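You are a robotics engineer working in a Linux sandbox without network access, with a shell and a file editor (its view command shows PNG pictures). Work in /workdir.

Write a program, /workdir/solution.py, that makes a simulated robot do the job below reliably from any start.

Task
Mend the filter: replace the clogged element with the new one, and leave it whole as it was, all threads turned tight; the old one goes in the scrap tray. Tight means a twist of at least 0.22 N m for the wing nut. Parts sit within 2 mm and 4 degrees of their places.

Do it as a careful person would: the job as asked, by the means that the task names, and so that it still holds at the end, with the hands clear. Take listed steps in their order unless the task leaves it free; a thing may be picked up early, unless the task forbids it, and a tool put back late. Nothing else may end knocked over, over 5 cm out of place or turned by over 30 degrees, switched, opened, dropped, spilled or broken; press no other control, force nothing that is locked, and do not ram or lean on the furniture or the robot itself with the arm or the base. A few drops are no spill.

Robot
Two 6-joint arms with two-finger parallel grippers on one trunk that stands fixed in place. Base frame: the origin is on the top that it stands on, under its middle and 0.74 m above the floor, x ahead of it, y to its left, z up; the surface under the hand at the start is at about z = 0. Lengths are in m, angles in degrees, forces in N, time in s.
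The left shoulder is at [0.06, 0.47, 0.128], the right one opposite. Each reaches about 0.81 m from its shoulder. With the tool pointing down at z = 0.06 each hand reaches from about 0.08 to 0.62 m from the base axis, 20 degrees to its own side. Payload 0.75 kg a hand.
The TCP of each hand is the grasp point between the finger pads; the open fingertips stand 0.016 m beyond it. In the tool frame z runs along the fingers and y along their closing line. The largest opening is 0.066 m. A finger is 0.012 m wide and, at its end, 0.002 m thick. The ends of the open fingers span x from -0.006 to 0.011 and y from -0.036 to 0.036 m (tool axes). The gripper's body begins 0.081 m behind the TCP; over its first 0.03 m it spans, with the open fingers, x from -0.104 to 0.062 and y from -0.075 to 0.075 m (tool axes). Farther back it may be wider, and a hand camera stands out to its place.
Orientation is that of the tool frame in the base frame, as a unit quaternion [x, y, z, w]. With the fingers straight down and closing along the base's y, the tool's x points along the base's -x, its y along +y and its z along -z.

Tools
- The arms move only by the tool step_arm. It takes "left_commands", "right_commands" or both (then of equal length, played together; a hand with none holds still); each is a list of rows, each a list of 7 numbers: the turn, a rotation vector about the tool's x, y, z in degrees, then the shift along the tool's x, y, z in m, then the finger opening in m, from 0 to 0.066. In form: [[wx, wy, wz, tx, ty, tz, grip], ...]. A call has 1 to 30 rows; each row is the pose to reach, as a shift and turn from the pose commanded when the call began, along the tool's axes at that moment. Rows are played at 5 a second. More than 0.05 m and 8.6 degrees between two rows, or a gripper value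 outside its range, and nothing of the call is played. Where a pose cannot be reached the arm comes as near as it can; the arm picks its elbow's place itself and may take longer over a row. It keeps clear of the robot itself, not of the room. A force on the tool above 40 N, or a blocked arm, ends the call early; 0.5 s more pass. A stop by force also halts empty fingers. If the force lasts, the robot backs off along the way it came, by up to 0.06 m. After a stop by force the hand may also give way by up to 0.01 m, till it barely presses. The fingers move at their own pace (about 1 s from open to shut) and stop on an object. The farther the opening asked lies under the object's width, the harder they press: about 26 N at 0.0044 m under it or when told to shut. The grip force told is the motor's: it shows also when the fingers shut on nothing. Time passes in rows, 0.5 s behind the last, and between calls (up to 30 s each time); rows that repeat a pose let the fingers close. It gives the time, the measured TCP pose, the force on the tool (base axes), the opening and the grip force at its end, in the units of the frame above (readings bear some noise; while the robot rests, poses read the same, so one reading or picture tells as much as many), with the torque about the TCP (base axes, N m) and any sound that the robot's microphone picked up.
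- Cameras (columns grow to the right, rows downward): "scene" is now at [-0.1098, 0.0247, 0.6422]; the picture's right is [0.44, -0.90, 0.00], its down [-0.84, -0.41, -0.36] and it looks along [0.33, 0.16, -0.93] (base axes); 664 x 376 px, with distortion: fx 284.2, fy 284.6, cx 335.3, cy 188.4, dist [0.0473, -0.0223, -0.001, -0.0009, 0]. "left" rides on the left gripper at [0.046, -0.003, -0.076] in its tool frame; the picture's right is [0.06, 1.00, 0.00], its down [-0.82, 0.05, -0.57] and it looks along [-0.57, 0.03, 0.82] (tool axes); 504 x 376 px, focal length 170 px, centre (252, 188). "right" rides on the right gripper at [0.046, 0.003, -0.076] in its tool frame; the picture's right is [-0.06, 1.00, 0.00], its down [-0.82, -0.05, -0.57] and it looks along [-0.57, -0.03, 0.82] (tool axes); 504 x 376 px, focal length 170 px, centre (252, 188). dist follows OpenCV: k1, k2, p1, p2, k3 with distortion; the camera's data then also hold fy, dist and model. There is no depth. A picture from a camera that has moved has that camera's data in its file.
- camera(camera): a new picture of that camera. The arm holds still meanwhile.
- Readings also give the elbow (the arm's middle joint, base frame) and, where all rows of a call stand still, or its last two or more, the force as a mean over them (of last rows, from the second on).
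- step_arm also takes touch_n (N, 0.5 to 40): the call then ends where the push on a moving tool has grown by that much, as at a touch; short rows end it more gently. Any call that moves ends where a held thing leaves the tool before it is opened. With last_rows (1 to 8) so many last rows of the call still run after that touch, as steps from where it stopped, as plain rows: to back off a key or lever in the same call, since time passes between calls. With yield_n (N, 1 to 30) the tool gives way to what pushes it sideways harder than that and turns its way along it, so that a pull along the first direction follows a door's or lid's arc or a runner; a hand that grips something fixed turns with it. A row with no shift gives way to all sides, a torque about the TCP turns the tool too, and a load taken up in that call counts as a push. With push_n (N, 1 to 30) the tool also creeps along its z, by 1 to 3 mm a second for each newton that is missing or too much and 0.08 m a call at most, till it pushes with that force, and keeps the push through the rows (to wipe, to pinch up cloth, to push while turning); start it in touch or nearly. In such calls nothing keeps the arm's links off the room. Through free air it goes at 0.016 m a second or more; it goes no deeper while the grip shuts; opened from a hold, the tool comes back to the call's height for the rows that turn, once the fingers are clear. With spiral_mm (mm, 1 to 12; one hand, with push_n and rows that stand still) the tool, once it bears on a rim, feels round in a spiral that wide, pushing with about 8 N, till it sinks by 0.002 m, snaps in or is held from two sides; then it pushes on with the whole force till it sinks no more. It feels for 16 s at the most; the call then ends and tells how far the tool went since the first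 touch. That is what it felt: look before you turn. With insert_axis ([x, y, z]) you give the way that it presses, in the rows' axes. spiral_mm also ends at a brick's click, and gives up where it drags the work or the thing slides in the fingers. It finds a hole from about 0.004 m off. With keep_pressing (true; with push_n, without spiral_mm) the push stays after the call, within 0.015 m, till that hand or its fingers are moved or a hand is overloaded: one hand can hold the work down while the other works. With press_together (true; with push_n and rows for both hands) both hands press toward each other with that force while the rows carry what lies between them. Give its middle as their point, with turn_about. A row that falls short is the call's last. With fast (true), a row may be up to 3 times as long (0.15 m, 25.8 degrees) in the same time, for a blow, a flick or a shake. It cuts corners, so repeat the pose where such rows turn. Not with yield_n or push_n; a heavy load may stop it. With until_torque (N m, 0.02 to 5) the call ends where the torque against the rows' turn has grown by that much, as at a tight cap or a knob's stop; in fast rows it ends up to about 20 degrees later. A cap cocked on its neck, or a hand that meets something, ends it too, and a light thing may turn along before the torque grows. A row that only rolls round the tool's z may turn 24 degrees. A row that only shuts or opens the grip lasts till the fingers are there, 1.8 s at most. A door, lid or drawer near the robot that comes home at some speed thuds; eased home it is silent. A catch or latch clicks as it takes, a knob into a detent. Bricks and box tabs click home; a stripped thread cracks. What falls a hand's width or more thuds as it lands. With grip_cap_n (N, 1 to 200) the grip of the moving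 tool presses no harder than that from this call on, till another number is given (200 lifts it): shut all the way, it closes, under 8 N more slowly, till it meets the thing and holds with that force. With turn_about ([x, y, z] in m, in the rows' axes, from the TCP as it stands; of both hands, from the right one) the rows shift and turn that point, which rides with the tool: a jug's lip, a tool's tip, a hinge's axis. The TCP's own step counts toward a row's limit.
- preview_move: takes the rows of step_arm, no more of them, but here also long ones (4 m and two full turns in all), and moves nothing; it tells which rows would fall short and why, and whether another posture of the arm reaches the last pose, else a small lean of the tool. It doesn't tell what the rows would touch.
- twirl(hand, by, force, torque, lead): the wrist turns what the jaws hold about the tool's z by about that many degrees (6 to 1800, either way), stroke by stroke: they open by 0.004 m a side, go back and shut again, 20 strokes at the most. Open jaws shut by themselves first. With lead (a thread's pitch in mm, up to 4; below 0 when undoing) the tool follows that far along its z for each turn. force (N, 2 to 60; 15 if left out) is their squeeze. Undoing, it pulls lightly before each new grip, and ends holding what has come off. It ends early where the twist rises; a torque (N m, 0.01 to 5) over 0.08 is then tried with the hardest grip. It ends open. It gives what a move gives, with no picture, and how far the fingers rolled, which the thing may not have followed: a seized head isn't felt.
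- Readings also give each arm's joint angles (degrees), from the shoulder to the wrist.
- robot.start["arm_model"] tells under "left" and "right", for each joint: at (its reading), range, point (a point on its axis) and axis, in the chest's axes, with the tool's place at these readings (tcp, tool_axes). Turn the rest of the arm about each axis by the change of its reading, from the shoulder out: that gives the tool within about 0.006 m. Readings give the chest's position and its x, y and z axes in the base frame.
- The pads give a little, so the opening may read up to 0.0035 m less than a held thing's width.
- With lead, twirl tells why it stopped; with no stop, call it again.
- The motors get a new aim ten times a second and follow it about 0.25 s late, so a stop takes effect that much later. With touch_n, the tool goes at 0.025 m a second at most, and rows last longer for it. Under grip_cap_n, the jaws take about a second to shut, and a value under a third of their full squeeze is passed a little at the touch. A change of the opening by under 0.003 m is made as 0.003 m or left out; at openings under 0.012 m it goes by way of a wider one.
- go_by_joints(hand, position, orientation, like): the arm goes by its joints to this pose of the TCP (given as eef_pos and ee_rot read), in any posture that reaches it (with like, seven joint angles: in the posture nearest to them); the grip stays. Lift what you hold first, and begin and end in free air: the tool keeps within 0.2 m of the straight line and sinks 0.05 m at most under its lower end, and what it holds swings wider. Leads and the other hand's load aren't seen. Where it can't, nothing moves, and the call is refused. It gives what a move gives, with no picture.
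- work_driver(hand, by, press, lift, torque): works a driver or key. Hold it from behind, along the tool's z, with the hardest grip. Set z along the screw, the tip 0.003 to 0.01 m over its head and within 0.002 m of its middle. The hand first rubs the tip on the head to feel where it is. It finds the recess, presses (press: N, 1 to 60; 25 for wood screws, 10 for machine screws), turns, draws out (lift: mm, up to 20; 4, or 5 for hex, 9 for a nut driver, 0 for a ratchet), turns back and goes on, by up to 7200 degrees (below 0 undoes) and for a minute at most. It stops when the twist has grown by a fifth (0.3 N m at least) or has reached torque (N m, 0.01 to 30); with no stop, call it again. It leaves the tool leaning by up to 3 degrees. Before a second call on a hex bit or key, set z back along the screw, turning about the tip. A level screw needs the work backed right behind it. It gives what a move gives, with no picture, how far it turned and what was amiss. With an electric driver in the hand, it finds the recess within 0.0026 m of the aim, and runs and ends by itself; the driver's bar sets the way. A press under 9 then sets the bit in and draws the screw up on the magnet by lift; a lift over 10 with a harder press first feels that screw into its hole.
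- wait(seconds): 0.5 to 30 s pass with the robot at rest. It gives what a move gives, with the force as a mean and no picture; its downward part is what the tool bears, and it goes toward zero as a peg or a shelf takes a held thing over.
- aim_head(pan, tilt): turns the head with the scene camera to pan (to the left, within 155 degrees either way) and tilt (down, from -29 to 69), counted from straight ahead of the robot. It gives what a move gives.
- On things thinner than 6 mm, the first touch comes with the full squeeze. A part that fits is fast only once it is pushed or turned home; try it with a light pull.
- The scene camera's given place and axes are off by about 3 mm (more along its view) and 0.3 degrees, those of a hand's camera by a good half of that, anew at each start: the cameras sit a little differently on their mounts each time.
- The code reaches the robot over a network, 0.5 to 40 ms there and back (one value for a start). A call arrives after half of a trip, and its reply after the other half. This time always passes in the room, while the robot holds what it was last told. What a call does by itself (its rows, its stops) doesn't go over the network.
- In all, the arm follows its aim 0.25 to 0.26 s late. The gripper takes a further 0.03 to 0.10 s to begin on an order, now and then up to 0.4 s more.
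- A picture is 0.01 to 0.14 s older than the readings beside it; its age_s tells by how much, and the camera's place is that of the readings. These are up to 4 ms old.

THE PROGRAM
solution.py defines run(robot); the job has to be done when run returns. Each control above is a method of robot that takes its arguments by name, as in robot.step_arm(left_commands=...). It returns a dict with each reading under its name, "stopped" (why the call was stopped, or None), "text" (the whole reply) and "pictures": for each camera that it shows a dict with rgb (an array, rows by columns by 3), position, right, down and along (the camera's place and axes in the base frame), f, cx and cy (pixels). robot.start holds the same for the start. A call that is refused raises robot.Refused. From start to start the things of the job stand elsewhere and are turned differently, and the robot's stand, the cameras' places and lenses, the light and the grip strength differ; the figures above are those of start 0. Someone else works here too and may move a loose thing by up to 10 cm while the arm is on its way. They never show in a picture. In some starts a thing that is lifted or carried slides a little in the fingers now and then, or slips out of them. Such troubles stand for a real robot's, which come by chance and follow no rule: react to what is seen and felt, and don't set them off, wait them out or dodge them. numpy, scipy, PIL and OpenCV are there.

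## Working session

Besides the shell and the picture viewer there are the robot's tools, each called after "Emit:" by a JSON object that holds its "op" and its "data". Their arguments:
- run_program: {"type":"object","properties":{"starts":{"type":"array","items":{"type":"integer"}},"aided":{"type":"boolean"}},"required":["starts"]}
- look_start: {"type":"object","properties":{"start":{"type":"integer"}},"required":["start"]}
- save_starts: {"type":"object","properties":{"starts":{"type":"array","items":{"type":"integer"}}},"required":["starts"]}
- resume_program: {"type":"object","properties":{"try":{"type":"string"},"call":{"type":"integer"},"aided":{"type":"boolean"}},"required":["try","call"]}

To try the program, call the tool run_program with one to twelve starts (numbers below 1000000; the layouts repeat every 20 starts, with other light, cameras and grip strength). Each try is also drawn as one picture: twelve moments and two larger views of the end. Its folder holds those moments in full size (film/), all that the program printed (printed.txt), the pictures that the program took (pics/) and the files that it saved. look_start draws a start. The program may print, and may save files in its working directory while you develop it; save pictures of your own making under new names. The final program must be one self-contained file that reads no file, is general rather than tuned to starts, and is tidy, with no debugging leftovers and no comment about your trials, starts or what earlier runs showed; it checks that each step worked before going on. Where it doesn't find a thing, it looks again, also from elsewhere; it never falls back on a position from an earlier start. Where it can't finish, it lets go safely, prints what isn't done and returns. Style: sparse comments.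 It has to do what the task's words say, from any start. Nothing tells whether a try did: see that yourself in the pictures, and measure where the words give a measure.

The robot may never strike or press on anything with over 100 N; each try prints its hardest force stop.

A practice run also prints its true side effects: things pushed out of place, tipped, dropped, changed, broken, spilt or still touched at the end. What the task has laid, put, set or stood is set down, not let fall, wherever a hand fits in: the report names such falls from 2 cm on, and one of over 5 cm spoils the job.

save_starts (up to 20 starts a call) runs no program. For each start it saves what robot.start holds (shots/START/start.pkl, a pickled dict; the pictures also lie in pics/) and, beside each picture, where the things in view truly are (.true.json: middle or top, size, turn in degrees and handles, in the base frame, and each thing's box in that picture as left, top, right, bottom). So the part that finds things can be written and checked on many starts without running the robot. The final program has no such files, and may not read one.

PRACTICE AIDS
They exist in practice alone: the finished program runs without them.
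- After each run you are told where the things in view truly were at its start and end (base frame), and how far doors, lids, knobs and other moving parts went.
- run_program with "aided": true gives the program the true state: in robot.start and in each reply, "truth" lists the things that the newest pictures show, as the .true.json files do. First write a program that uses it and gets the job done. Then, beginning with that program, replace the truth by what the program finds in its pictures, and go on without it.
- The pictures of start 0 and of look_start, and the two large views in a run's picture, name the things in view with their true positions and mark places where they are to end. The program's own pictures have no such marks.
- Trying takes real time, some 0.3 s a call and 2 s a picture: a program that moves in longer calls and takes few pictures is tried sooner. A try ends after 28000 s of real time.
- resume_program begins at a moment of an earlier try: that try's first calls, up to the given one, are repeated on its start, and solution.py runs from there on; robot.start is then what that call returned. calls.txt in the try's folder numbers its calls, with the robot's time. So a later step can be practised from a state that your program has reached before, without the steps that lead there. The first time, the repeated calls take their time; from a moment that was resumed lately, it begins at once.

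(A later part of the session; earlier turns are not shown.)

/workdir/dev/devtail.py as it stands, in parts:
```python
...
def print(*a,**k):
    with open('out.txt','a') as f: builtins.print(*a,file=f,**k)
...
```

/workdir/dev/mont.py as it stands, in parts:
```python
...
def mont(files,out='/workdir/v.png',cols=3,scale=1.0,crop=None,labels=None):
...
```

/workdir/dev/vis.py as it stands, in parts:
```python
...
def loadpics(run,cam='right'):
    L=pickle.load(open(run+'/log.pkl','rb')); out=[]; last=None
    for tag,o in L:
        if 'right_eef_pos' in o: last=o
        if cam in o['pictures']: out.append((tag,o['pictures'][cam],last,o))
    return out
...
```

```bash
cd /workdir && ls . dev && cat dev/core.py
```

```text
.:
dev
last
m0.png
m1.png
m2.png
pics
py
runs
shots
solution.py
start0
truth.txt
z1.png

dev:
arm.py
basefit.pkl
calb.py
calf.py
core.py
devtail.py
e1.py
e2.py
e3.py
e4.py
e5.py
e6.py
explib.py
fing.pkl
kin.py
mont.py
vis.py
import itertools

import cv2
import numpy as np
from scipy.spatial.transform import Rotation as Rot

MM = 0.001
UP = np.array([0.0, 0.0, 1.0])


def frame(position=(0, 0, 0), axes=None):
    T = np.eye(4)
    T[:3, 3] = position
    if axes is not None:
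        T[:3, :3] = axes
    return T


def inv(T):
    return frame(-T[:3, :3].T @ T[:3, 3], T[:3, :3].T)


def carry(T, points):
    return np.asarray(points) @ T[:3, :3].T + T[:3, 3]


def turn(degrees):
    return Rot.from_rotvec(np.radians(degrees)).as_matrix()


def turn_of(axes):
    return np.degrees(Rot.from_matrix(axes).as_rotvec())


def twist(x):
    return frame(x[:3], turn(x[3:]))


def untwist(T):
    return np.r_[T[:3, 3], turn_of(T[:3, :3])]


def unit(v):
    return v / np.maximum(np.linalg.norm(v, axis=-1, keepdims=True), 1e-12)


def norm(v):
    return float(np.linalg.norm(v))


class Picture:
    """An undistorted picture, balanced so that the bench is a neutral grey of 1."""

    def __init__(self, data):
        rgb = np.ascontiguousarray(data["rgb"]).astype(np.float32)
        self.f = np.array([data["f"], data.get("fy", data["f"])])
        self.centre = np.array([data["cx"], data["cy"]]) - 0.5
        if "dist" in data:
            K = np.array([[self.f[0], 0, self.centre[0]], [0, self.f[1], self.centre[1]], [0, 0, 1]])
            rgb = cv2.undistort(rgb, K, np.array(data["dist"], float))
        axes = np.column_stack([data["right"], data["down"], data["along"]])
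        self.camera = frame(data["position"], Rot.from_matrix(axes).as_matrix())
        sample = rgb[::4, ::4].reshape(-1, 3)
        light = sample.mean(1)
        self.rgb = rgb / np.median(sample[light > np.percentile(light, 55)], axis=0).astype(np.float32)
        r, g, b = np.moveaxis(cv2.GaussianBlur(self.rgb, (0, 0), 0.7), 2, 0)
        self.light = (r + g + b) / 3
        self.layers = np.dstack([self.light, b - r, r - g])
        self.size = np.array(self.light.shape[::-1])

    def pixels(self, points):
        return self.centre + self.f * points[..., :2] / np.maximum(points[..., 2:], 1e-3)

    def inside(self, uv, margin=2):
        return np.all((uv >= margin) & (uv <= self.size - 1 - margin), axis=-1)

    def sample(self, image, uv):
        uv = np.asarray(uv, np.float32)
        flat = uv.reshape(-1, uv.shape[-2], 2)
        got = cv2.remap(image, flat, None, cv2.INTER_LINEAR, borderMode=cv2.BORDER_REPLICATE)
        return got.reshape(uv.shape[:-1] + image.shape[2:])


ANY, BLUE, DARK, BRASS = range(4)


def edge_strength(inner, outer, kind):
    """How well a step between two colours fits an edge that has this kind on its inner side."""
    step = inner - outer
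    level = 0.25 + (inner[..., 0] + outer[..., 0]) / 2
    size = np.sqrt(step[..., 0] ** 2 + step[..., 1] ** 2 + step[..., 2] ** 2)
    choices = [size, step[..., 1], -step[..., 0], -step[..., 1]]
    return np.maximum(np.choose(kind, choices), 0), level


def edges(points, outward, along, kind):
    n = len(points)
    return np.column_stack([points, np.broadcast_to(outward, (n, 3)), np.broadcast_to(along, (n, 3)), np.full(n, kind)])


def ring(radius, z, count, kind=ANY, centre=(0, 0), sign=1):
    a = (np.arange(count) + 0.5) * 2 * np.pi / count
    out = np.column_stack([np.cos(a), np.sin(a), 0 * a])
    return edges(radius * out + [*centre, z], sign * out, np.cross(UP, out), kind)


def line(a, b, outward, count, kind=ANY):
    a, b = np.array(a, float), np.array(b, float)
    return edges(a + np.outer((np.arange(count) + 0.5) / count, b - a), outward, unit(b - a), kind)


def facing(curve, eye):
    return np.einsum("ij,ij->i", eye - curve[:, :3], curve[:, 3:6]) > 0


def behind_can(points, eye, radius, low, high):
    """Which points an upright cylinder at the origin hides from the eye."""
    d = eye - points
    dz = np.where(np.abs(d[:, 2]) < 1e-9, 1e-9, d[:, 2])
    t0, t1 = np.sort([(low - points[:, 2]) / dz, (high - points[:, 2]) / dz], axis=0)
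    t0, t1 = np.maximum(t0, 0), np.minimum(t1, 1)
    t = np.clip(-np.einsum("ij,ij->i", points[:, :2], d[:, :2]) / np.maximum((d[:, :2] ** 2).sum(1), 1e-12), t0, t1)
    return (t1 > t0) & (np.linalg.norm(points[:, :2] + t[:, None] * d[:, :2], axis=1) < radius)


def behind_box(points, eye, low, high):
    d = eye - points
    d = np.where(np.abs(d) < 1e-9, 1e-9, d)
    t = np.sort([(np.array(low) - points) / d, (np.array(high) - points) / d], axis=0)
    return np.minimum(t[1].min(1), 1) > np.maximum(t[0].max(1), 0)


def project_edges(pic, curve, T):
    points = carry(T, curve[:, :3])
    uv = pic.pixels(points)
    along = unit(pic.pixels(points + 1e-4 * curve[:, 6:9] @ T[:3, :3].T) - uv)
    normal = along[:, ::-1] * [1, -1]
    out = pic.pixels(points + 1e-4 * curve[:, 3:6] @ T[:3, :3].T) - uv
    return points, uv, normal * np.where((normal * out).sum(1) < 0, -1, 1)[:, None]


def seek_edges(pic, uv, normal, kind, reach):
    """For each point, the offset along its normal of the best edge nearby, and that edge's contrast."""
    s = np.arange(-np.ceil(2 * reach) - 2, np.ceil(2 * reach) + 2.01, 0.5)
    profile = pic.sample(pic.layers, uv[:, None] + s[None, :, None] * normal[:, None])
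    strength, level = edge_strength(profile[:, :-4], profile[:, 4:], kind[:, None])
    a, b, c = strength[:, :-2], strength[:, 1:-1], strength[:, 2:]
    s = s[3:-3]
    contrast = b / level[:, 1:-1]
    score = np.where((b >= a) & (b > c), contrast / (contrast + 0.1) * np.exp(-0.5 * (s / reach) ** 2), 0)
    i, k = np.arange(len(uv)), score.argmax(1)
    fine = 0.25 * (a - c)[i, k] / np.minimum((a - 2 * b + c)[i, k], -1e-9)
    return s[k] + np.clip(fine, -0.25, 0.25), np.where(score[i, k] > 0, contrast[i, k], 0)


def fit_edges(pic, model, T, spread, pivot=None, free=None, reaches=(4, 3, 2, 1.5, 1, 1, 0.8), start=None):
    """Refines T (model to camera) against the picture's edges.

    The model moves in the pivot frame (given in the camera's); spread is the prior's deviation there.
    Returns the pose and the share of the model's visible edge that the picture confirms.
    """
    pivot = T if pivot is None else pivot
    local = inv(pivot) @ T
    x = np.zeros(6) if start is None else untwist(inv(pivot) @ start @ inv(local))
    prior = np.diag(1 / np.array(spread, float) ** 2)
    share = 0.0
    for reach in reaches:
        moved = pivot @ twist(x)
        T = moved @ local
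        curve = model(inv(T)[:3, 3])
        points, uv, normal = project_edges(pic, curve, T)
        seen = pic.inside(uv, 3) & (points[:, 2] > 0.01)
        if free is not None:
            seen &= free(points, uv)
        if seen.sum() < 12:
            return T, 0.0, None
        curve, points, uv, normal = curve[seen], points[seen], uv[seen], normal[seen]
        offset, contrast = seek_edges(pic, uv, normal, curve[:, 9].astype(int), reach)
        pull = normal * pic.f / points[:, 2:]
        pull = np.column_stack([pull, -(pull * points[:, :2]).sum(1) / points[:, 2]])
        J = np.hstack([pull @ pivot[:3, :3], np.radians(np.cross(points - moved[:3, 3], pull) @ pivot[:3, :3])])
        trust = np.clip((contrast - 0.025) / 0.08, 0, 1)
        dx = np.zeros(6)
        for _ in range(5):
            w = 2 * trust / (1 + ((offset - J @ dx) / (0.45 * reach)) ** 2) ** 2
            dx = np.linalg.solve(J.T @ (w[:, None] * J) + prior, J.T @ (w * offset) - prior @ x)
        x = x + dx
        share = float(np.mean(trust * (np.abs(offset - J @ dx) < 0.9)))
    info = dict(curve=curve, uv=uv, normal=normal, offset=offset, w=w, res=offset - J @ dx, H=J.T @ (w[:, None] * J) + prior, x=x, seen=seen)
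    return pivot @ twist(x) @ local, share, info


def finger_edges(opening):
    front, back, heel, nail, bend, knuckle = np.array(
        [[6.3, 0.2, 16.1], [-1.9, 0.0, 15.75], [-26.2, 6.7, -51.3], [7.4, 2.0, 17.1], [18.8, 24.7, -37.7], [24.25, 0, -43.96]]
    ) * MM + [0, opening / 2, 0]
    one = np.vstack([
        line(0.85 * front + 0.15 * back, 0.15 * front + 0.85 * back, [0, -1, 0], 5, DARK),
        line(0.97 * back + 0.03 * heel, 0.1 * back + 0.9 * heel, [0, -1, 0], 24, DARK),
        line(0.96 * nail + 0.04 * bend, 0.15 * nail + 0.85 * bend, [1, 0, 0.5], 24, DARK),
        line(knuckle + [0, 0.019, 0], knuckle + [0, 0.025, 0], [1, 0, 1], 8, DARK),
    ])
    return np.vstack([one, one * [1, -1, 1, 1, -1, 1, 1, -1, 1, 1]])


def finger_mask(pic, tool, opening):
    """The pixels that the fingers cover; tool is the tool's frame in the camera's."""
    outline = np.array([[7.5, -1, 17.5], [-3, -1, 17], [-28, 5.5, -51], [-45, 6, -80], [10, 45, -70], [27, 45, -44],
                        [25, 20, -43], [19.5, 24, -36], [8.5, 2.5, 18]]) * MM + [0, opening / 2, 0]
    mask = np.zeros(pic.light.shape, np.uint8)
    for side in (1, -1):
        uv = pic.pixels(carry(tool, outline * [1, side, 1]))
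        cv2.fillPoly(mask, [np.round(np.clip(uv, -3000, 3000)).astype(np.int32)], 1)
    return cv2.dilate(mask, np.ones((3, 3), np.uint8)).astype(np.float32)


def best_shift(pic, curve, T, reach, free=None):
    """The shift in the picture, within reach pixels, that lays a model's edges best on the picture's."""
    points, uv, normal = project_edges(pic, curve, T)
    if free is not None:
        keep = free(points, uv)
        curve, uv, normal = curve[keep], uv[keep], normal[keep]
    if len(uv) < 8:
        return np.zeros(2), 0.0
    steps = np.arange(-reach, reach + 0.01, 1.0)
    shifts = np.stack(np.meshgrid(steps, steps), -1).reshape(-1, 1, 2)
    at = uv + shifts
    strength, level = edge_strength(pic.sample(pic.layers, at - 1.2 * normal), pic.sample(pic.layers, at + 1.2 * normal),
                                    curve[:, 9].astype(int))
    score = (strength / (strength + 0.15 * level) * pic.inside(at)).mean(1)
    return shifts[score.argmax(), 0], float(score.max())


def shifted(pic, T, point, shift):
    """T moved across the view so that its point shifts by so many pixels."""
    return frame(np.r_[shift / pic.f * carry(T, point)[2], 0]) @ T
```

```bash
cd /workdir && cat dev/arm.py dev/devtail.py dev/vis.py dev/mont.py && cat py last
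```

```text
OPEN = 0.066
JOINTS = [0, 1, 3, 4, 5, 6]


def pointing_down(position, yaw):
    return frame(position, turn([0, 0, yaw]) @ np.diag([-1.0, 1.0, -1.0]))


def moved(T, shift):
    return frame(shift) @ T


def gap(a, b):
    """The shift and turn, in base axes, from pose a to pose b."""
    return np.r_[b[:3, 3] - a[:3, 3], turn_of(b[:3, :3] @ a[:3, :3].T)]


class Arm:
    """One arm. Poses are true ones: the joints' zero errors and their friction are allowed for."""

    def __init__(self, robot, side):
        self.robot, self.side = robot, side
        start = robot.start
        model = start["arm_model"][side]
        chest = frame(start["chest position"], np.array(start["chest axes"]).T)
        self.home_angles = np.array(model["at"])[JOINTS]
        self.limits = np.array(model["range"])[JOINTS]
        self.pivots = carry(chest, np.array(model["point"])[JOINTS])
        self.axes = unit(np.array(model["axis"])[JOINTS] @ chest[:3, :3].T)
        self.home_pose = chest @ frame(model["tcp"], Rot.from_matrix(np.array(model["tool_axes"]).T).as_matrix())
        self.shoulder = self.pivots[1]
        self.errors = np.zeros(6)
        self.lag = np.array([[-0.4, -1.0, -0.4, -0.3, -0.3, -0.3], [0.4, 0.3, 0.3, 0.3, 0.3, 0.3]])
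        self.grip = OPEN
        self.read(start)
        self.command = self.read_pose

    def read(self, reply):
        side = self.side
        self.reply = reply
        self.read_pose = frame(reply[side + "_eef_pos"], Rot.from_quat(reply[side + "_ee_rot"]).as_matrix())
        self.angles = self.solve(self.read_pose, np.array(reply[side + "_joint angles"])[JOINTS])[0]
        self.opening = reply[side + "_gripper_width"]
        self.force = np.array(reply.get(side + "_mean force", reply[side + "_ft_force"]))
        self.torque = np.array(reply[side + "_ft_torque"])

    @property
    def pose(self):
        return self.forward(self.angles + self.errors)[0]

    def forward(self, angles):
        T, axes, pivots = np.eye(4), [], []
        for R, axis, pivot in zip(turn(self.axes * (angles - self.home_angles)[:, None]), self.axes, self.pivots):
            axes.append(T[:3, :3] @ axis)
            pivots.append(carry(T, pivot))
            T = T @ frame(pivot - R @ pivot, R)
        T = T @ self.home_pose
        return T, np.hstack([np.radians(np.cross(axes, T[:3, 3] - pivots)), axes]).T

    def solve(self, pose, angles):
        scale = np.array([300, 300, 300, 1, 1, 1])
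        for _ in range(25):
            T, J = self.forward(angles)
            miss, J = gap(T, pose) * scale, J * scale[:, None]
            if norm(miss) < 0.005:
                return angles, True
            step = np.linalg.solve(J.T @ J + 0.002 * np.eye(6), J.T @ miss)
            angles = angles + step * min(1, 30 / np.abs(step).max())
        return angles, False

    def posture(self, pose):
        """The joint readings, elbow up and wrist unflipped, at which the tool truly has this pose; None if there are none."""
        out = pose[:2, 3] - self.shoulder[:2]
        seed = np.array([np.degrees(np.arctan2(out[1], out[0])) * self.axes[0, 2], 10, 90, 0, 80, 0])
        seed[5] = gap(self.forward(seed)[0], pose)[3:] @ self.forward(seed)[1][3:, 5]
        angles, found = self.solve(pose, seed)
        angles = angles - self.errors
        angles[5] = (angles[5] + 180) % 360 - 180
        fits = np.all((angles > self.limits[:, 0] + 3) & (angles < self.limits[:, 1] - 3))
        return angles if found and fits and angles[2] > 24 and abs(angles[3]) < 80 and angles[4] > 12 else None

    def jump(self, pose):
        """Goes to a pose through free air, which also makes the commanded pose known."""
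        angles = self.posture(pose)
        pose = self.forward(angles)[0]
        self.read(self.robot.go_by_joints(hand=self.side, position=pose[:3, 3].tolist(),
                                          orientation=Rot.from_matrix(pose[:3, :3]).as_quat().tolist(),
                                          like=np.insert(angles, 2, 0).tolist()))
        self.command = pose

    def play(self, poses, **options):
        """Commands these poses one after another. Returns why the arm stopped early, if it did."""
        for first in range(0, len(poses), 30):
            part = poses[first:first + 30]
            rows = [np.r_[x[3:], x[:3], self.grip].tolist() for x in (untwist(inv(self.command) @ T) for T in part)]
            before = self.command
            self.read(self.robot.step_arm(**{self.side + "_commands": rows}, **options))
            self.command = part[-1]
            if self.reply["stopped"]:
                way = [before] + part
                fine = [a @ twist(untwist(inv(a) @ b) * t) for a, b in zip(way, way[1:]) for t in np.linspace(0, 1, 21)]
                self.command = min(fine, key=lambda T: norm(gap(T, self.read_pose) * [1000, 1000, 1000, 1, 1, 1]))
                return self.reply["stopped"]
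        return None

    def follow(self, way, hold=2, free=True, **options):
        """Goes along a list of joint readings, each joint's command leading it by its friction."""
        way = np.array([self.angles, *way])
        ahead = np.clip(np.diff(way, axis=0) / 0.02, -1, 1)
        aims = way[1:] + self.lag.mean(0) + ahead * (self.lag[1] - self.lag[0]) / 2
        poses = [self.forward(aim)[0] for aim in aims]
        stopped = self.play(poses + poses[-1:] * hold, **options)
        if free and not stopped:
            went = (self.angles - way[max(0, len(way) - 4)]) * ahead[-1]
            for joint in np.nonzero((np.abs(ahead[-1]) == 1) & (went > 0.12))[0]:
                side = int(ahead[-1, joint] > 0)
                self.lag[side, joint] += 0.7 * np.clip(aims[-1, joint] - self.angles[joint] - self.lag[side, joint], -0.5, 0.5)
        return stopped

    def glide(self, pose, step=0.025, **options):
        """Goes straight to a pose, starting and ending softly."""
        start, end = self.pose, self.posture(pose)
        spin = end[5] - self.angles[5]
        start = start @ twist([0, 0, 0, 0, 0, spin])
        miss = gap(start, pose)
        count = int(np.ceil(1.5 * max(norm(miss[:3]) / step, (abs(spin) + norm(miss[3:]) + abs(end[0] - self.angles[0])) / 7, 1)))
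        way, angles = [], self.angles + self.errors
        for t in np.arange(1, count + 1) / count:
            t = t * t * (3 - 2 * t) if count > 3 else t
            T = frame(start[:3, 3] + t * miss[:3], turn(t * miss[3:]) @ start[:3, :3]) @ twist([0, 0, 0, 0, 0, (t - 1) * spin])
            angles = self.solve(T, angles)[0]
            way.append(angles - self.errors)
        return self.follow(way, **options)

    def settle(self, pose, point=(0, 0, 0), within=0.4 * MM, tries=5):
        """Nudges as few joints as it takes to bring a point of the tool to its place, and the tool near its turn."""
        scale = np.array([1 / within, 1 / within, 0.4 / within, 0.5e-3 / within, 0.5e-3 / within, 0.25e-3 / within])
        for _ in range(tries):
            T, J = self.forward(self.angles + self.errors)
            J[:3] += np.radians(np.cross(J[3:].T, T[:3, :3] @ point)).T
            miss = gap(T @ frame(point), pose @ frame(point)) * scale
            if norm(miss[:2]) < 1 and np.abs(miss[2:]).max() < 1:
                break
            best = (np.inf, None)
            for used in itertools.product((0, 1), repeat=6):
                A = J * scale[:, None] * used
                step = np.linalg.solve(A.T @ A + 0.1 * np.eye(6), A.T @ miss)
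                best = min(best, (norm(A @ step - miss) ** 2 + 0.12 * sum(used), step), key=lambda item: item[0])
            if self.follow([self.angles + best[1]], hold=2):
                break
        return _


import builtins, pickle
np.set_printoptions(precision=2, suppress=True, linewidth=200)
LOG=[]
def print(*a,**k):
    with open('out.txt','a') as f: builtins.print(*a,file=f,**k)
class Spy:
    def __init__(s,r): s._r=r; s.start=r.start; s.Refused=r.Refused; LOG.append(('start',r.start))
    def __getattr__(s,n):
        def f(**k):
            o=getattr(s._r,n)(**k); o['args']=k; LOG.append((n,o)); return o
        return f
def truth(o,name):
    for t in o.get('truth',[]):
        if t['name']==name and 'centre' in t: return t
def run(robot):
    try: main(Spy(robot))
    finally: pickle.dump(LOG,open('log.pkl','wb'))
import numpy as np, cv2, pickle, json, glob, sys
sys.path.insert(0,'/workdir/dev')
from mont import mont
from scipy.spatial.transform import Rotation as Rot
from scipy.optimize import least_squares
np.set_printoptions(precision=4, suppress=True, linewidth=160)
def proj(pic,P):
    d=np.asarray(P)-pic['position']
    x,y,z=d@pic['right'],d@pic['down'],d@pic['along']
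    x=x/z;y=y/z
    if 'dist' in pic:
        k1,k2,p1,p2,k3=pic['dist']; r=x*x+y*y; g=1+k1*r+k2*r*r+k3*r**3
        x,y=x*g+2*p1*x*y+p2*(r+2*x*x),y*g+p1*(r+2*y*y)+2*p2*x*y
    return np.stack([pic['cx']+pic['f']*x,pic['cy']+pic.get('fy',pic['f'])*y],-1)
def circ(c,r,n=48):
    a=np.linspace(0,2*np.pi,n,endpoint=False)
    return np.array(c)+r*np.stack([np.cos(a),np.sin(a),0*a],1)
def zoom(rgb,box,s,pts=None,grid=0):
    x0,y0,x1,y1=box
    im=cv2.resize(np.ascontiguousarray(rgb[y0:y1,x0:x1]),None,fx=s,fy=s,interpolation=cv2.INTER_CUBIC)
    cols=[(0,255,0),(255,0,255),(0,255,255),(255,255,0),(255,0,0)]
    for k,P in enumerate(pts or []):
        for u,v in P:
            if np.isfinite(u) and abs(u)<5000 and abs(v)<5000: cv2.circle(im,(int(round((u-x0+.5)*s-.5)),int(round((v-y0+.5)*s-.5))),1,cols[k%5],-1)
    if grid:
        for x in range(-(-x0//grid)*grid,x1,grid):
            cv2.line(im,(int((x-x0+.5)*s),0),(int((x-x0+.5)*s),8),(255,255,0));cv2.putText(im,str(x),(int((x-x0+.5)*s)-10,20),0,.35,(255,255,0))
        for y in range(-(-y0//grid)*grid,y1,grid):
            cv2.line(im,(0,int((y-y0+.5)*s)),(8,int((y-y0+.5)*s)),(255,255,0));cv2.putText(im,str(y),(10,int((y-y0+.5)*s)+4),0,.35,(255,255,0))
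    return im
def loadpics(run,cam='right'):
    L=pickle.load(open(run+'/log.pkl','rb')); out=[]; last=None
    for tag,o in L:
        if 'right_eef_pos' in o: last=o
        if cam in o['pictures']: out.append((tag,o['pictures'][cam],last,o))
    return out
from core import *
def toolpose(o,side='right'): return frame(o[side+'_eef_pos'],Rot.from_quat(o[side+'_ee_rot']).as_matrix())
def showfit(data,info,box=None,s=4,pad=12):
    uv=info['uv']
    if box is None:
        lo=np.maximum(uv.min(0)-pad,0).astype(int); hi=np.minimum(uv.max(0)+pad,data['rgb'].shape[1::-1]).astype(int); box=(*lo,*hi)
        s=420/max(hi-lo)
    good=info['w']>0.5
    return zoom((255*(data['rgb']/255.)**.7).astype(np.uint8),box,s,[uv[good],uv[~good]])
import sys
from PIL import Image, ImageDraw
def mont(files,out='/workdir/v.png',cols=3,scale=1.0,crop=None,labels=None):
    ims=[Image.open(f).convert('RGB') if isinstance(f,str) else Image.fromarray(f) for f in files]
    if crop: ims=[i.crop(crop) for i in ims]
    ims=[i.resize((int(i.width*scale),int(i.height*scale)),Image.LANCZOS) for i in ims]
    w=max(i.width for i in ims); h=max(i.height for i in ims)
    cols=min(cols,len(ims))
    W=Image.new('RGB',(w*cols,h*((len(ims)+cols-1)//cols)))
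    for k,i in enumerate(ims):
        l=labels[k] if labels else (files[k].split('/')[-1] if isinstance(files[k],str) else str(k))
        ImageDraw.Draw(i).text((3,3),l,fill=(255,255,0))
        W.paste(i,(w*(k%cols),h*(k//cols)))
    W.save(out)
if __name__=='__main__':
    mont(sys.argv[3:],cols=int(sys.argv[1]),scale=float(sys.argv[2]))
#!/bin/bash
rm -f /workdir/v.png; PYTHONPATH=/workdir/dev:/workdir:$PYTHONPATH exec python3 "$@"
#!/bin/bash
ls -d /workdir/runs/* | tail -${1:-1} | head -1
```

```bash
cd /workdir && cat dev/calb.py && cat truth.txt | head -60
```

```text
from vis import *
names='ax ay hp rc sx sy sr sz gr gz cr cz fr fz'.split()
G0=np.array([46,56,5,6,37.85,47.85,4.7,6.5,29.5,27,27.8,106,5,17.])
def rrect(ax,ay,rc,n=14,m=3):
    out=[]
    for k in range(4):
        a,b=(ax,ay) if k%2==0 else (ay,ax)
        side=line([a,-b+rc,0],[a,b-rc,0],[1,0,0],n,BLUE)
        c=ring(rc,0,4*m,BLUE,(a-rc,b-rc))[:m]
        e=np.vstack([side,c]); R=turn([0,0,90*k])
        out.append(np.hstack([e[:,:3]@R.T,e[:,3:6]@R.T,e[:,6:9]@R.T,e[:,9:]]))
    return np.vstack(out)
def model(G,eye,state,keep=None):
    ax,ay,hp,rc,sx,sy,sr,sz,gr,gz,cr,cz,fr,fz=G*1e-3
    pl=rrect(ax,ay,rc); pl[:,2]=np.where(facing(pl,eye),0,hp)
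    parts=[pl]+[ring(sr,sz,8,BLUE,(i*sx,j*sy),-1) for i in(1,-1) for j in (1,-1)]
    parts.append(ring(gr,gz,40,BLUE,sign=-1))
    nb=sum(map(len,parts))
    top={'cover':(cr,cz),'collar':(.017,.1),'clog':(.021,.09),'bare':(.003,.1165)}[state]
    parts.append(ring(*top,48 if state!='bare' else 10))
    c=np.vstack(parts)
    if keep is not None: return c[keep]
    p=c[:,:3]
    hid=behind_box(p,eye,[-.036,-.036,0],[.036,.036,.024])|behind_box(p,eye,[-.009,-.056,.008],[.009,.056,.025])
    r={'cover':.0285,'collar':.022,'clog':.022,'bare':.006}[state]
    hid|=behind_can(p,eye,r,.031,top[1])|behind_can(p,eye,.025,.03,.035)
    hid[nb:]=facing(c[nb:],eye) if state!='bare' else False
    if state=='cover': hid[nb:]|=behind_box(p[nb:],eye,[-.004,-.022,.108],[.004,.022,.127])
    model.keep=np.nonzero(~hid)[0]
    return c[~hid]
if __name__=='__main__':
  _,M=pickle.load(open('dev/fing.pkl','rb'))
  items=[]
  for s,c in [(0,(.31,-.07)),(1,(.36,-.12)),(7,(.31,-.17))]:
    for it in loadpics(f'runs/007_start{s}')[2:]: items.append((s,c,it,'cover'))
  for it in loadpics('runs/002_start4')[1:]: items.append((4,(.31,-.17),it,'cover'))
  P=loadpics('runs/005_start4')
  for k,st in [(5,'cover'),(6,'cover'),(19,'collar'),(20,'collar'),(21,'collar')]: items.append((4,(.31,-.17),P[k],st))
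  P=loadpics('runs/006_start4')
  for k,st in [(6,'clog'),(14,'bare'),(15,'bare'),(16,'bare'),(17,'bare'),(18,'bare')]: items.append((4,(.31,-.17),P[k],st))
  pics=[Picture(i[2][1]) for i in items]
  G=G0.copy(); sp=np.array([.01]*3+[5]*3); Ts={}
  for rnd in range(13):
    obs=[]
    for n,((s,c,it,st),p) in enumerate(zip(items,pics)):
        Mi=inv(M[(s,'right')]); T0=Mi@inv(toolpose(it[2]))@frame([*c,0])
        mask=finger_mask(p,Mi,it[2]['right_gripper_width'])
        free=lambda pts,uv:p.sample(mask,uv)<.1
        mod=lambda e:model(G,e,st)
        if n not in Ts:
            sh,_=best_shift(p,mod(inv(T0)[:3,3]),T0,22,free); Ts[n]=shifted(p,T0,[0,0,.02],sh)
        T,sh,info=fit_edges(p,mod,T0,sp,pivot=Mi,free=free,start=Ts[n],reaches=(4,3,3,2,2) if rnd<9 else (2,1.5,1.2,1.2))
        Ts[n]=T; obs.append((p,T,info,model.keep[info['seen']],st,sh,T0,Mi))
    def one(g,x,o):
        p,T,info,keep,st=o[:5]
        uv=p.pixels(carry(T@twist(x*sp),model(g,inv(T)[:3,3],st,keep)[:,:3]))
        return (((uv-info['uv'])*info['normal']).sum(1)-info['offset'])*np.sqrt(info['w'])
    pri=3*np.array([5,5,2,3,.003,.003,2,2,1,1,1,1,1,1]); H=np.diag(1/pri**2); b=(G-G0)/pri**2; ss=[]
    for o in obs:
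        z=np.zeros(6); r=one(G,z,o); ss.append(np.mean(r**2))
        Jg=np.array([(one(G+1e-3*e,z,o)-r)/1e-3 for e in np.eye(len(G))]).T; Jx=np.array([(one(G,1e-4*e,o)-r)/1e-4 for e in np.eye(6)]).T
        Pn=np.eye(len(r))-Jx@np.linalg.solve(Jx.T@Jx+np.eye(6),Jx.T)
        H+=Jg.T@Pn@Jg; b+=Jg.T@Pn@r
    G=G-np.linalg.solve(H,b)
    if rnd%3==0: print(dict(zip(names,G.round(2).tolist())),np.sqrt(np.mean(ss)),np.percentile([o[5] for o in obs],[0,10,50]).round(2))
  pickle.dump([(it[0],it[1],it[2][2],it[3],o[1],o[5],o[7],o[2]['H']) for it,o in zip(items,obs)],open('dev/basefit.pkl','wb'))
  mont([showfit(items[i][2][1],obs[i][2]) for i in [1,7,19,27,34,41,53,56]],cols=4)
0 [0.2658, 0.1161, 0.3082] [0.3967, -0.4707, 0.3006] [26.2, 68.8] [-0.1098  0.0247  0.6422] [-0.0, 0.0, 0.128] [0.06, 0.47, 0.0]
     new element [0.288, 0.066, 0.028] [0.042, 0.042, 0.056] -68.0
     filter cover [0.31, -0.07, 0.067] [0.056, 0.056, 0.078] -90.0
     wing nut [0.31, -0.07, 0.116] [0.042, 0.018, 0.02] -90.0
     scrap tray [0.217, 0.201, 0.015] [0.11, 0.14, 0.03] -66.0
     filter leaflet [0.512, -0.035, 0.133] [0.42, 0.193, 0.265] -96.0
     gauging probe [0.22, 0.42, 0.066] [0.023, 0.023, 0.12] -90.0
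     probe slide [0.359, 0.482, 0.079] None None
1 [0.2866, 0.0368, 0.2724] [0.2741, -0.2246, 0.3214] [5.1, 67.9] [-0.1032  0.0051  0.643 ] [0.0, -0.0, 0.1281] [0.06, 0.47, 0.0]
     new element [0.196, -0.11, 0.028] [0.042, 0.042, 0.056] 138.0
     filter cover [0.36, -0.12, 0.067] [0.056, 0.056, 0.078] -90.0
     wing nut [0.36, -0.12, 0.116] [0.042, 0.018, 0.02] -90.0
     scrap tray [0.363, 0.004, 0.015] [0.11, 0.14, 0.03] 82.0
     filter leaflet [0.588, -0.115, 0.133] [0.42, 0.193, 0.265] -100.0
     gauging probe [0.27, 0.37, 0.066] [0.023, 0.023, 0.12] -90.0
2 [0.3004, 0.4713, 0.32] [0.2946, -0.3596, 0.3261] [12.4, 68.8] [-0.1053  0.012   0.6422] [0.0, -0.0, 0.1278] [0.06, 0.47, 0.0]
     new element [0.099, -0.188, 0.028] [0.042, 0.042, 0.056] 12.0
     filter cover [0.26, -0.22, 0.067] [0.056, 0.056, 0.078] -90.0
     wing nut [0.26, -0.22, 0.116] [0.042, 0.018, 0.02] -90.0
     swing arm [0.323, 0.347, 0.08] None None
     probe slide [0.309, 0.332, 0.079] None None
     probe leaflet [0.519, 0.44, 0.133] [0.42, 0.193, 0.265] -90.0
     gauging probe [0.17, 0.27, 0.066] [0.023, 0.023, 0.12] -90.0
     copper test workpiece [0.26, 0.63, 0.008] [0.114, 0.044, 0.016] -90.0
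     filter leaflet [0.454, -0.111, 0.133] [0.42, 0.193, 0.265] -92.0
3 [0.3322, 0.1205, 0.2728] [0.3183, -0.1517, 0.2738] [11.9, 58.2] [-0.0928  0.0142  0.6537] [-0.0, -0.0002, 0.1279] [0.06, 0.47, 0.0]
     new element [0.404, 0.043, 0.028] [0.042, 0.042, 0.056] 153.0
     filter cover [0.36, -0.12, 0.067] [0.056, 0.056, 0.078] -90.0
     wing nut [0.36, -0.12, 0.116] [0.042, 0.018, 0.02] -90.0
     scrap tray [0.218, 0.115, 0.015] [0.11, 0.14, 0.03] -50.0
     gauging probe [0.27, 0.37, 0.066] [0.023, 0.023, 0.12] -90.0
     filter leaflet [0.586, -0.069, 0.133] [0.42, 0.193, 0.265] -90.0
     probe slide [0.409, 0.432, 0.079] None None
     swing arm [0.423, 0.447, 0.08] None None
4 [0.3, 0.4693, 0.3233] [0.3145, -0.2762, 0.3278] [15.3, 68.5] [-0.1058  0.0148  0.6424] [-0.0, 0.0, 0.128] [0.06, 0.47, 0.0]
     new element [0.249, 0.005, 0.028] [0.042, 0.042, 0.056] 33.0
     filter cover [0.31, -0.17, 0.067] [0.056, 0.056, 0.078] -90.0
     wing nut [0.31, -0.17, 0.116] [0.042, 0.018, 0.02] -90.0
     swing arm [0.373, 0.397, 0.08] None None
     probe slide [0.359, 0.382, 0.079] None None
     gauging probe [0.22, 0.32, 0.066] [0.023, 0.023, 0.12] -90.0
     probe leaflet [0.569, 0.49, 0.133] [0.42, 0.193, 0.265] -90.0
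     copper test workpiece [0.31, 0.68, 0.008] [0.114, 0.044, 0.016] -90.0
     scrap tray [0.359, -0.039, 0.015] [0.11, 0.14, 0.03] -8.0
     filter leaflet [0.56, -0.039, 0.133] [0.42, 0.193, 0.265] -95.0
5 [0.3959, 0.4696, 0.2673] [0.3293, -0.257, 0.2745] [19.4, 57.3] [-0.0943  0.0232  0.6548] [-0.0001, 0.0, 0.128] [0.06, 0.47, 0.0]
     new element [0.234, -0.131, 0.028] [0.042, 0.042, 0.056] -164.0
     filter cover [0.36, -0.17, 0.067] [0.056, 0.056, 0.078] -90.0
     wing nut [0.36, -0.17, 0.116] [0.042, 0.018, 0.02] -90.0
     swing arm [0.423, 0.397, 0.08] None None
     probe slide [0.409, 0.382, 0.079] None None
     gauging probe [0.27, 0.32, 0.066] [0.023, 0.023, 0.12] -90.0
     probe leaflet [0.619, 0.49, 0.133] [0.42, 0.193, 0.265] -90.0
     filter leaflet [0.585, -0.243, 0.133] [0.42, 0.193, 0.265] -78.0
     copper test workpiece [0.36, 0.68, 0.008] [0.114, 0.044, 0.016] -90.0
     scrap tray [0.35, 0.139, 0.015] [0.11, 0.14, 0.03] -55.0
6 [0.2831, 0.0551, 0.2729] [0.2745, -0.2248, 0.3278] [-25.9, 51.7] [-0.0922 -0.033   0.6619] [-0.0, -0.0, 0.1279] [0.06, 0.47, 0.0]
     new element [0.317, -0.024, 0.028] [0.042, 0.042, 0.056] 140.0
     filter cover [0.31, -0.12, 0.067] [0.056, 0.056, 0.078] -90.0
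     wing nut [0.31, -0.12, 0.116] [0.042, 0.018, 0.02] -90.0
```

```bash
cd /workdir && grep -E "^[0-9]|new el|filter cover|scrap|filter leaf" truth.txt | awk '/^[0-9]/{printf "\n%s ", $1; next} {sub(/^ +/,""); gsub(/\[0.042, 0.042, 0.056\]|\[0.056, 0.056, 0.078\]|\[0.11, 0.14, 0.03\]|\[0.42, 0.193, 0.265\]/,""); printf "| %s", $0}' ; echo; cat dev/e5.py; cat dev/e6.py; ls runs
```

```text
0 | new element [0.288, 0.066, 0.028]  -68.0| filter cover [0.31, -0.07, 0.067]  -90.0| scrap tray [0.217, 0.201, 0.015]  -66.0| filter leaflet [0.512, -0.035, 0.133]  -96.0
1 | new element [0.196, -0.11, 0.028]  138.0| filter cover [0.36, -0.12, 0.067]  -90.0| scrap tray [0.363, 0.004, 0.015]  82.0| filter leaflet [0.588, -0.115, 0.133]  -100.0
2 | new element [0.099, -0.188, 0.028]  12.0| filter cover [0.26, -0.22, 0.067]  -90.0| filter leaflet [0.454, -0.111, 0.133]  -92.0
3 | new element [0.404, 0.043, 0.028]  153.0| filter cover [0.36, -0.12, 0.067]  -90.0| scrap tray [0.218, 0.115, 0.015]  -50.0| filter leaflet [0.586, -0.069, 0.133]  -90.0
4 | new element [0.249, 0.005, 0.028]  33.0| filter cover [0.31, -0.17, 0.067]  -90.0| scrap tray [0.359, -0.039, 0.015]  -8.0| filter leaflet [0.56, -0.039, 0.133]  -95.0
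5 | new element [0.234, -0.131, 0.028]  -164.0| filter cover [0.36, -0.17, 0.067]  -90.0| filter leaflet [0.585, -0.243, 0.133]  -78.0| scrap tray [0.35, 0.139, 0.015]  -55.0
6 | new element [0.317, -0.024, 0.028]  140.0| filter cover [0.31, -0.12, 0.067]  -90.0| scrap tray [0.215, 0.08, 0.015]  -178.0| filter leaflet [0.527, -0.251, 0.133]  -87.0
7 | new element [0.273, 0.015, 0.028]  -136.0| filter cover [0.31, -0.17, 0.067]  -90.0| filter leaflet [0.506, -0.226, 0.133]  -80.0| scrap tray [0.296, 0.136, 0.015]  -107.0
8 | new element [0.1, -0.13, 0.028]  159.0| filter cover [0.26, -0.17, 0.067]  -90.0| filter leaflet [0.505, -0.18, 0.133]  -88.0
9 | new element [0.223, 0.072, 0.028]  132.0| filter cover [0.36, -0.12, 0.067]  -90.0| scrap tray [0.383, 0.057, 0.015]  -173.0| filter leaflet [0.599, -0.151, 0.133]  -94.0
10 | new element [0.122, -0.027, 0.028]  -24.0| filter cover [0.31, -0.07, 0.067]  -90.0| scrap tray [0.207, 0.196, 0.015]  -58.0| filter leaflet [0.534, 0.001, 0.133]  -96.0
11 | new element [0.358, 0.023, 0.028]  34.0| filter cover [0.36, -0.12, 0.067]  -90.0| scrap tray [0.163, 0.007, 0.015]  -69.0| filter leaflet [0.6, -0.082, 0.133]  -85.0
12 | new element [0.14, -0.243, 0.028]  174.0| filter cover [0.26, -0.22, 0.067]  -90.0| filter leaflet [0.441, -0.345, 0.133]  -92.0
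13 | new element [0.235, 0.067, 0.028]  117.0| filter cover [0.31, -0.07, 0.067]  -90.0| scrap tray [0.249, 0.207, 0.015]  -104.0| filter leaflet [0.517, -0.103, 0.133]  -81.0
14 | new element [0.178, -0.023, 0.028]  67.0| filter cover [0.31, -0.12, 0.067]  -90.0| filter leaflet [0.554, -0.216, 0.133]  -94.0| scrap tray [0.43, 0.111, 0.015]  -106.0
15 | new element [0.337, -0.008, 0.028]  123.0| filter cover [0.36, -0.12, 0.067]  -90.0| scrap tray [0.252, 0.154, 0.015]  -86.0| filter leaflet [0.608, -0.124, 0.133]  -86.0
16 | new element [0.169, -0.055, 0.028]  -115.0| filter cover [0.31, -0.12, 0.067]  -90.0| filter leaflet [0.539, -0.113, 0.133]  -85.0| scrap tray [0.299, 0.187, 0.015]  -75.0
17 | new element [0.33, -0.227, 0.028]  -105.0| filter cover [0.31, -0.12, 0.067]  -90.0| filter leaflet [0.532, -0.225, 0.133]  -95.0
18 | new element [0.369, -0.005, 0.028]  35.0| filter cover [0.36, -0.12, 0.067]  -90.0| scrap tray [0.248, 0.133, 0.015]  -62.0| filter leaflet [0.59, -0.21, 0.133]  -88.0
19 | new element [0.124, -0.135, 0.028]  96.0| filter cover [0.26, -0.17, 0.067]  -90.0| filter leaflet [0.482, -0.176, 0.133]  -79.0
def main(robot):
    A=Arm(robot,'right'); B=Arm(robot,'left')
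    c=np.array(truth(robot.start,'wing nut')['centre'])[:2]
    B.cmd([.28,.42,.32],down(0))
    A.cmd([.28,-.45,.3],down(0))
    A.take(robot.aim_head(pan=0,tilt=65),'head'); A.pic('scene')
    def v(dx,dy,z,yaw,pitch=0,arm=A):
        arm.cmd([c[0]+dx,c[1]+dy,z],down(yaw,pitch),hold=3); arm.pic()
    v(0,0,.25,90); v(0,0,.19,90)
    for y in [150,45,0,-60]: v(0,0,.19,y)
    v(0,0,.19,90); v(0,0,.15,90); v(0,0,.15,0)
    v(-.05,-.12,.19,60); v(-.05,-.12,.14,60)
    v(-.12,0,.19,0); v(0,.10,.19,-60); v(-.06,-.06,.19,50,25)
    v(.02,0,.22,180)
    A.rel(np.zeros(3),grip=.018); A.pic()
    A.cmd([.28,-.45,.3],down(0))
    B.cmd([c[0]-.03,c[1]+.14,.25],down(-70),hold=3); B.pic()
    B.cmd([c[0]-.03,c[1]+.12,.18],down(-70),hold=3); B.pic()
def main(robot):
    A=Arm(robot,'right'); B=Arm(robot,'left')
    c=np.array(truth(robot.start,'wing nut')['centre'])[:2]
    B.jump(pointing_down([.28,.42,.3],0)); print(B.reply['clock'],gap(B.pose,B.command)*[1000,1000,1000,1,1,1])
    A.jump(pointing_down([.28,-.45,.3],0)); print(A.reply['clock'],gap(A.pose,A.command)*[1000,1000,1000,1,1,1])
    def e(T,tag=''): print(tag,A.reply['clock'],(gap(T,A.pose)*[1000,1000,1000,1,1,1]).round(1),A.force)
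    rng=np.random.default_rng(0)
    for dx,dy,z,yaw in [(0,0,.22,90),(0,0,.16,90),(0,0,.22,90),(0,-.14,.22,60),(0,-.14,.05,60),(0,-.14,.2,60),(0,0,.2,90),(0,0,.16,90)]:
        T=pointing_down([c[0]+dx,c[1]+dy,z],yaw); A.glide(T); e(T,'glide'); n=A.settle(T); e(T,'  settle%d'%n)
    print(A.lag)
    for i in range(6):
        T=moved(T,np.r_[rng.normal(size=2)*.0012,0]); n=A.settle(T); e(T,'  settle%d'%n)
    A.read(robot.wait(seconds=3)); e(T,'wait')
    print(A.lag)
    A.jump(A.pose); e(T,'jump')
    for tilt in [0.01,.1,.3,1]:
        try: A.play([A.command@twist([.0005,0,0,tilt,0,20])]); print('ok',tilt)
        except robot.Refused as x: print(tilt,x)
002_start4
003_start4
004_start4
005_start4
006_start4
007_start0
007_start1
007_start18
007_start2
007_start7
008_start1
```

View /workdir/start0/pics/000_scene.png

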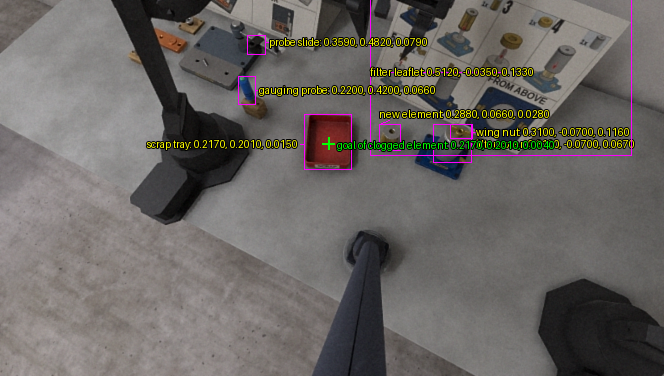

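```bash
cd /workdir && ls runs/007_start18 runs/007_start18/pics runs/006_start4/pics | head -80; cat > /tmp/a.py <<'E'
from vis import *
ims=[]
for s in [0,1,7,18,2]:
    try:
        P=loadpics(f'runs/007_start{s}','scene'); ims.append(P[-1][1]['rgb'])
    except Exception as e: print(s,e)
mont(ims[:4],cols=2)
E
./py /tmp/a.py
```

```text
runs/006_start4/pics:
137_scene.json
137_scene.png
139_right.json
139_right.png
141_right.json
141_right.png
143_right.json
143_right.png
147_right.json
147_right.png
149_right.json
149_right.png
152_right.json
152_right.png
155_right.json
155_right.png
158_right.json
158_right.png
160_right.json
160_right.png
162_right.json
162_right.png
164_right.json
164_right.png
167_right.json
167_right.png
169_right.json
169_right.png
172_right.json
172_right.png
174_right.json
174_right.png
176_right.json
176_right.png
179_right.json
179_right.png
181_right.json
181_right.png
183_right.json
183_right.png
187_right.json
187_right.png
189_right.json
189_right.png
191_right.json
191_right.png
193_right.json
193_right.png
195_right.json
195_right.png
197_right.json
197_right.png
200_right.json
200_right.png

runs/007_start18:
film
film.png
log.pkl
pics
printed.txt
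solution.py

runs/007_start18/pics:
000_left.json
000_left.png
000_right.json
000_right.png
000_scene.json
000_scene.png
```

View /workdir/v.png

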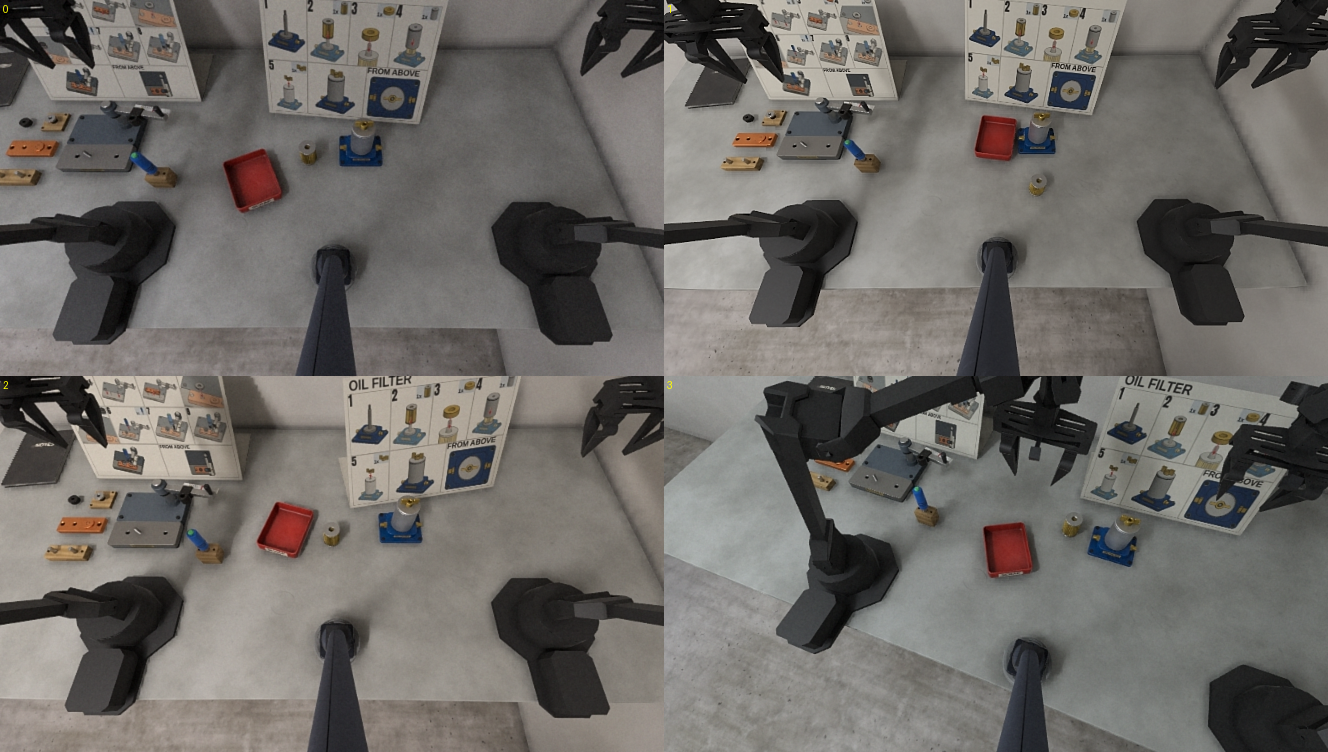

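```bash
cd /workdir && cat > /tmp/a.py <<'E'
from vis import *
ims=[]
for s in [2,8,12,17,19,11]:
    d=pickle.load(open(f'shots/{s}/start.pkl','rb')); ims.append(d['pictures']['scene']['rgb'])
mont(ims,cols=2)
E
./py /tmp/a.py
```

```text
(no output)
```

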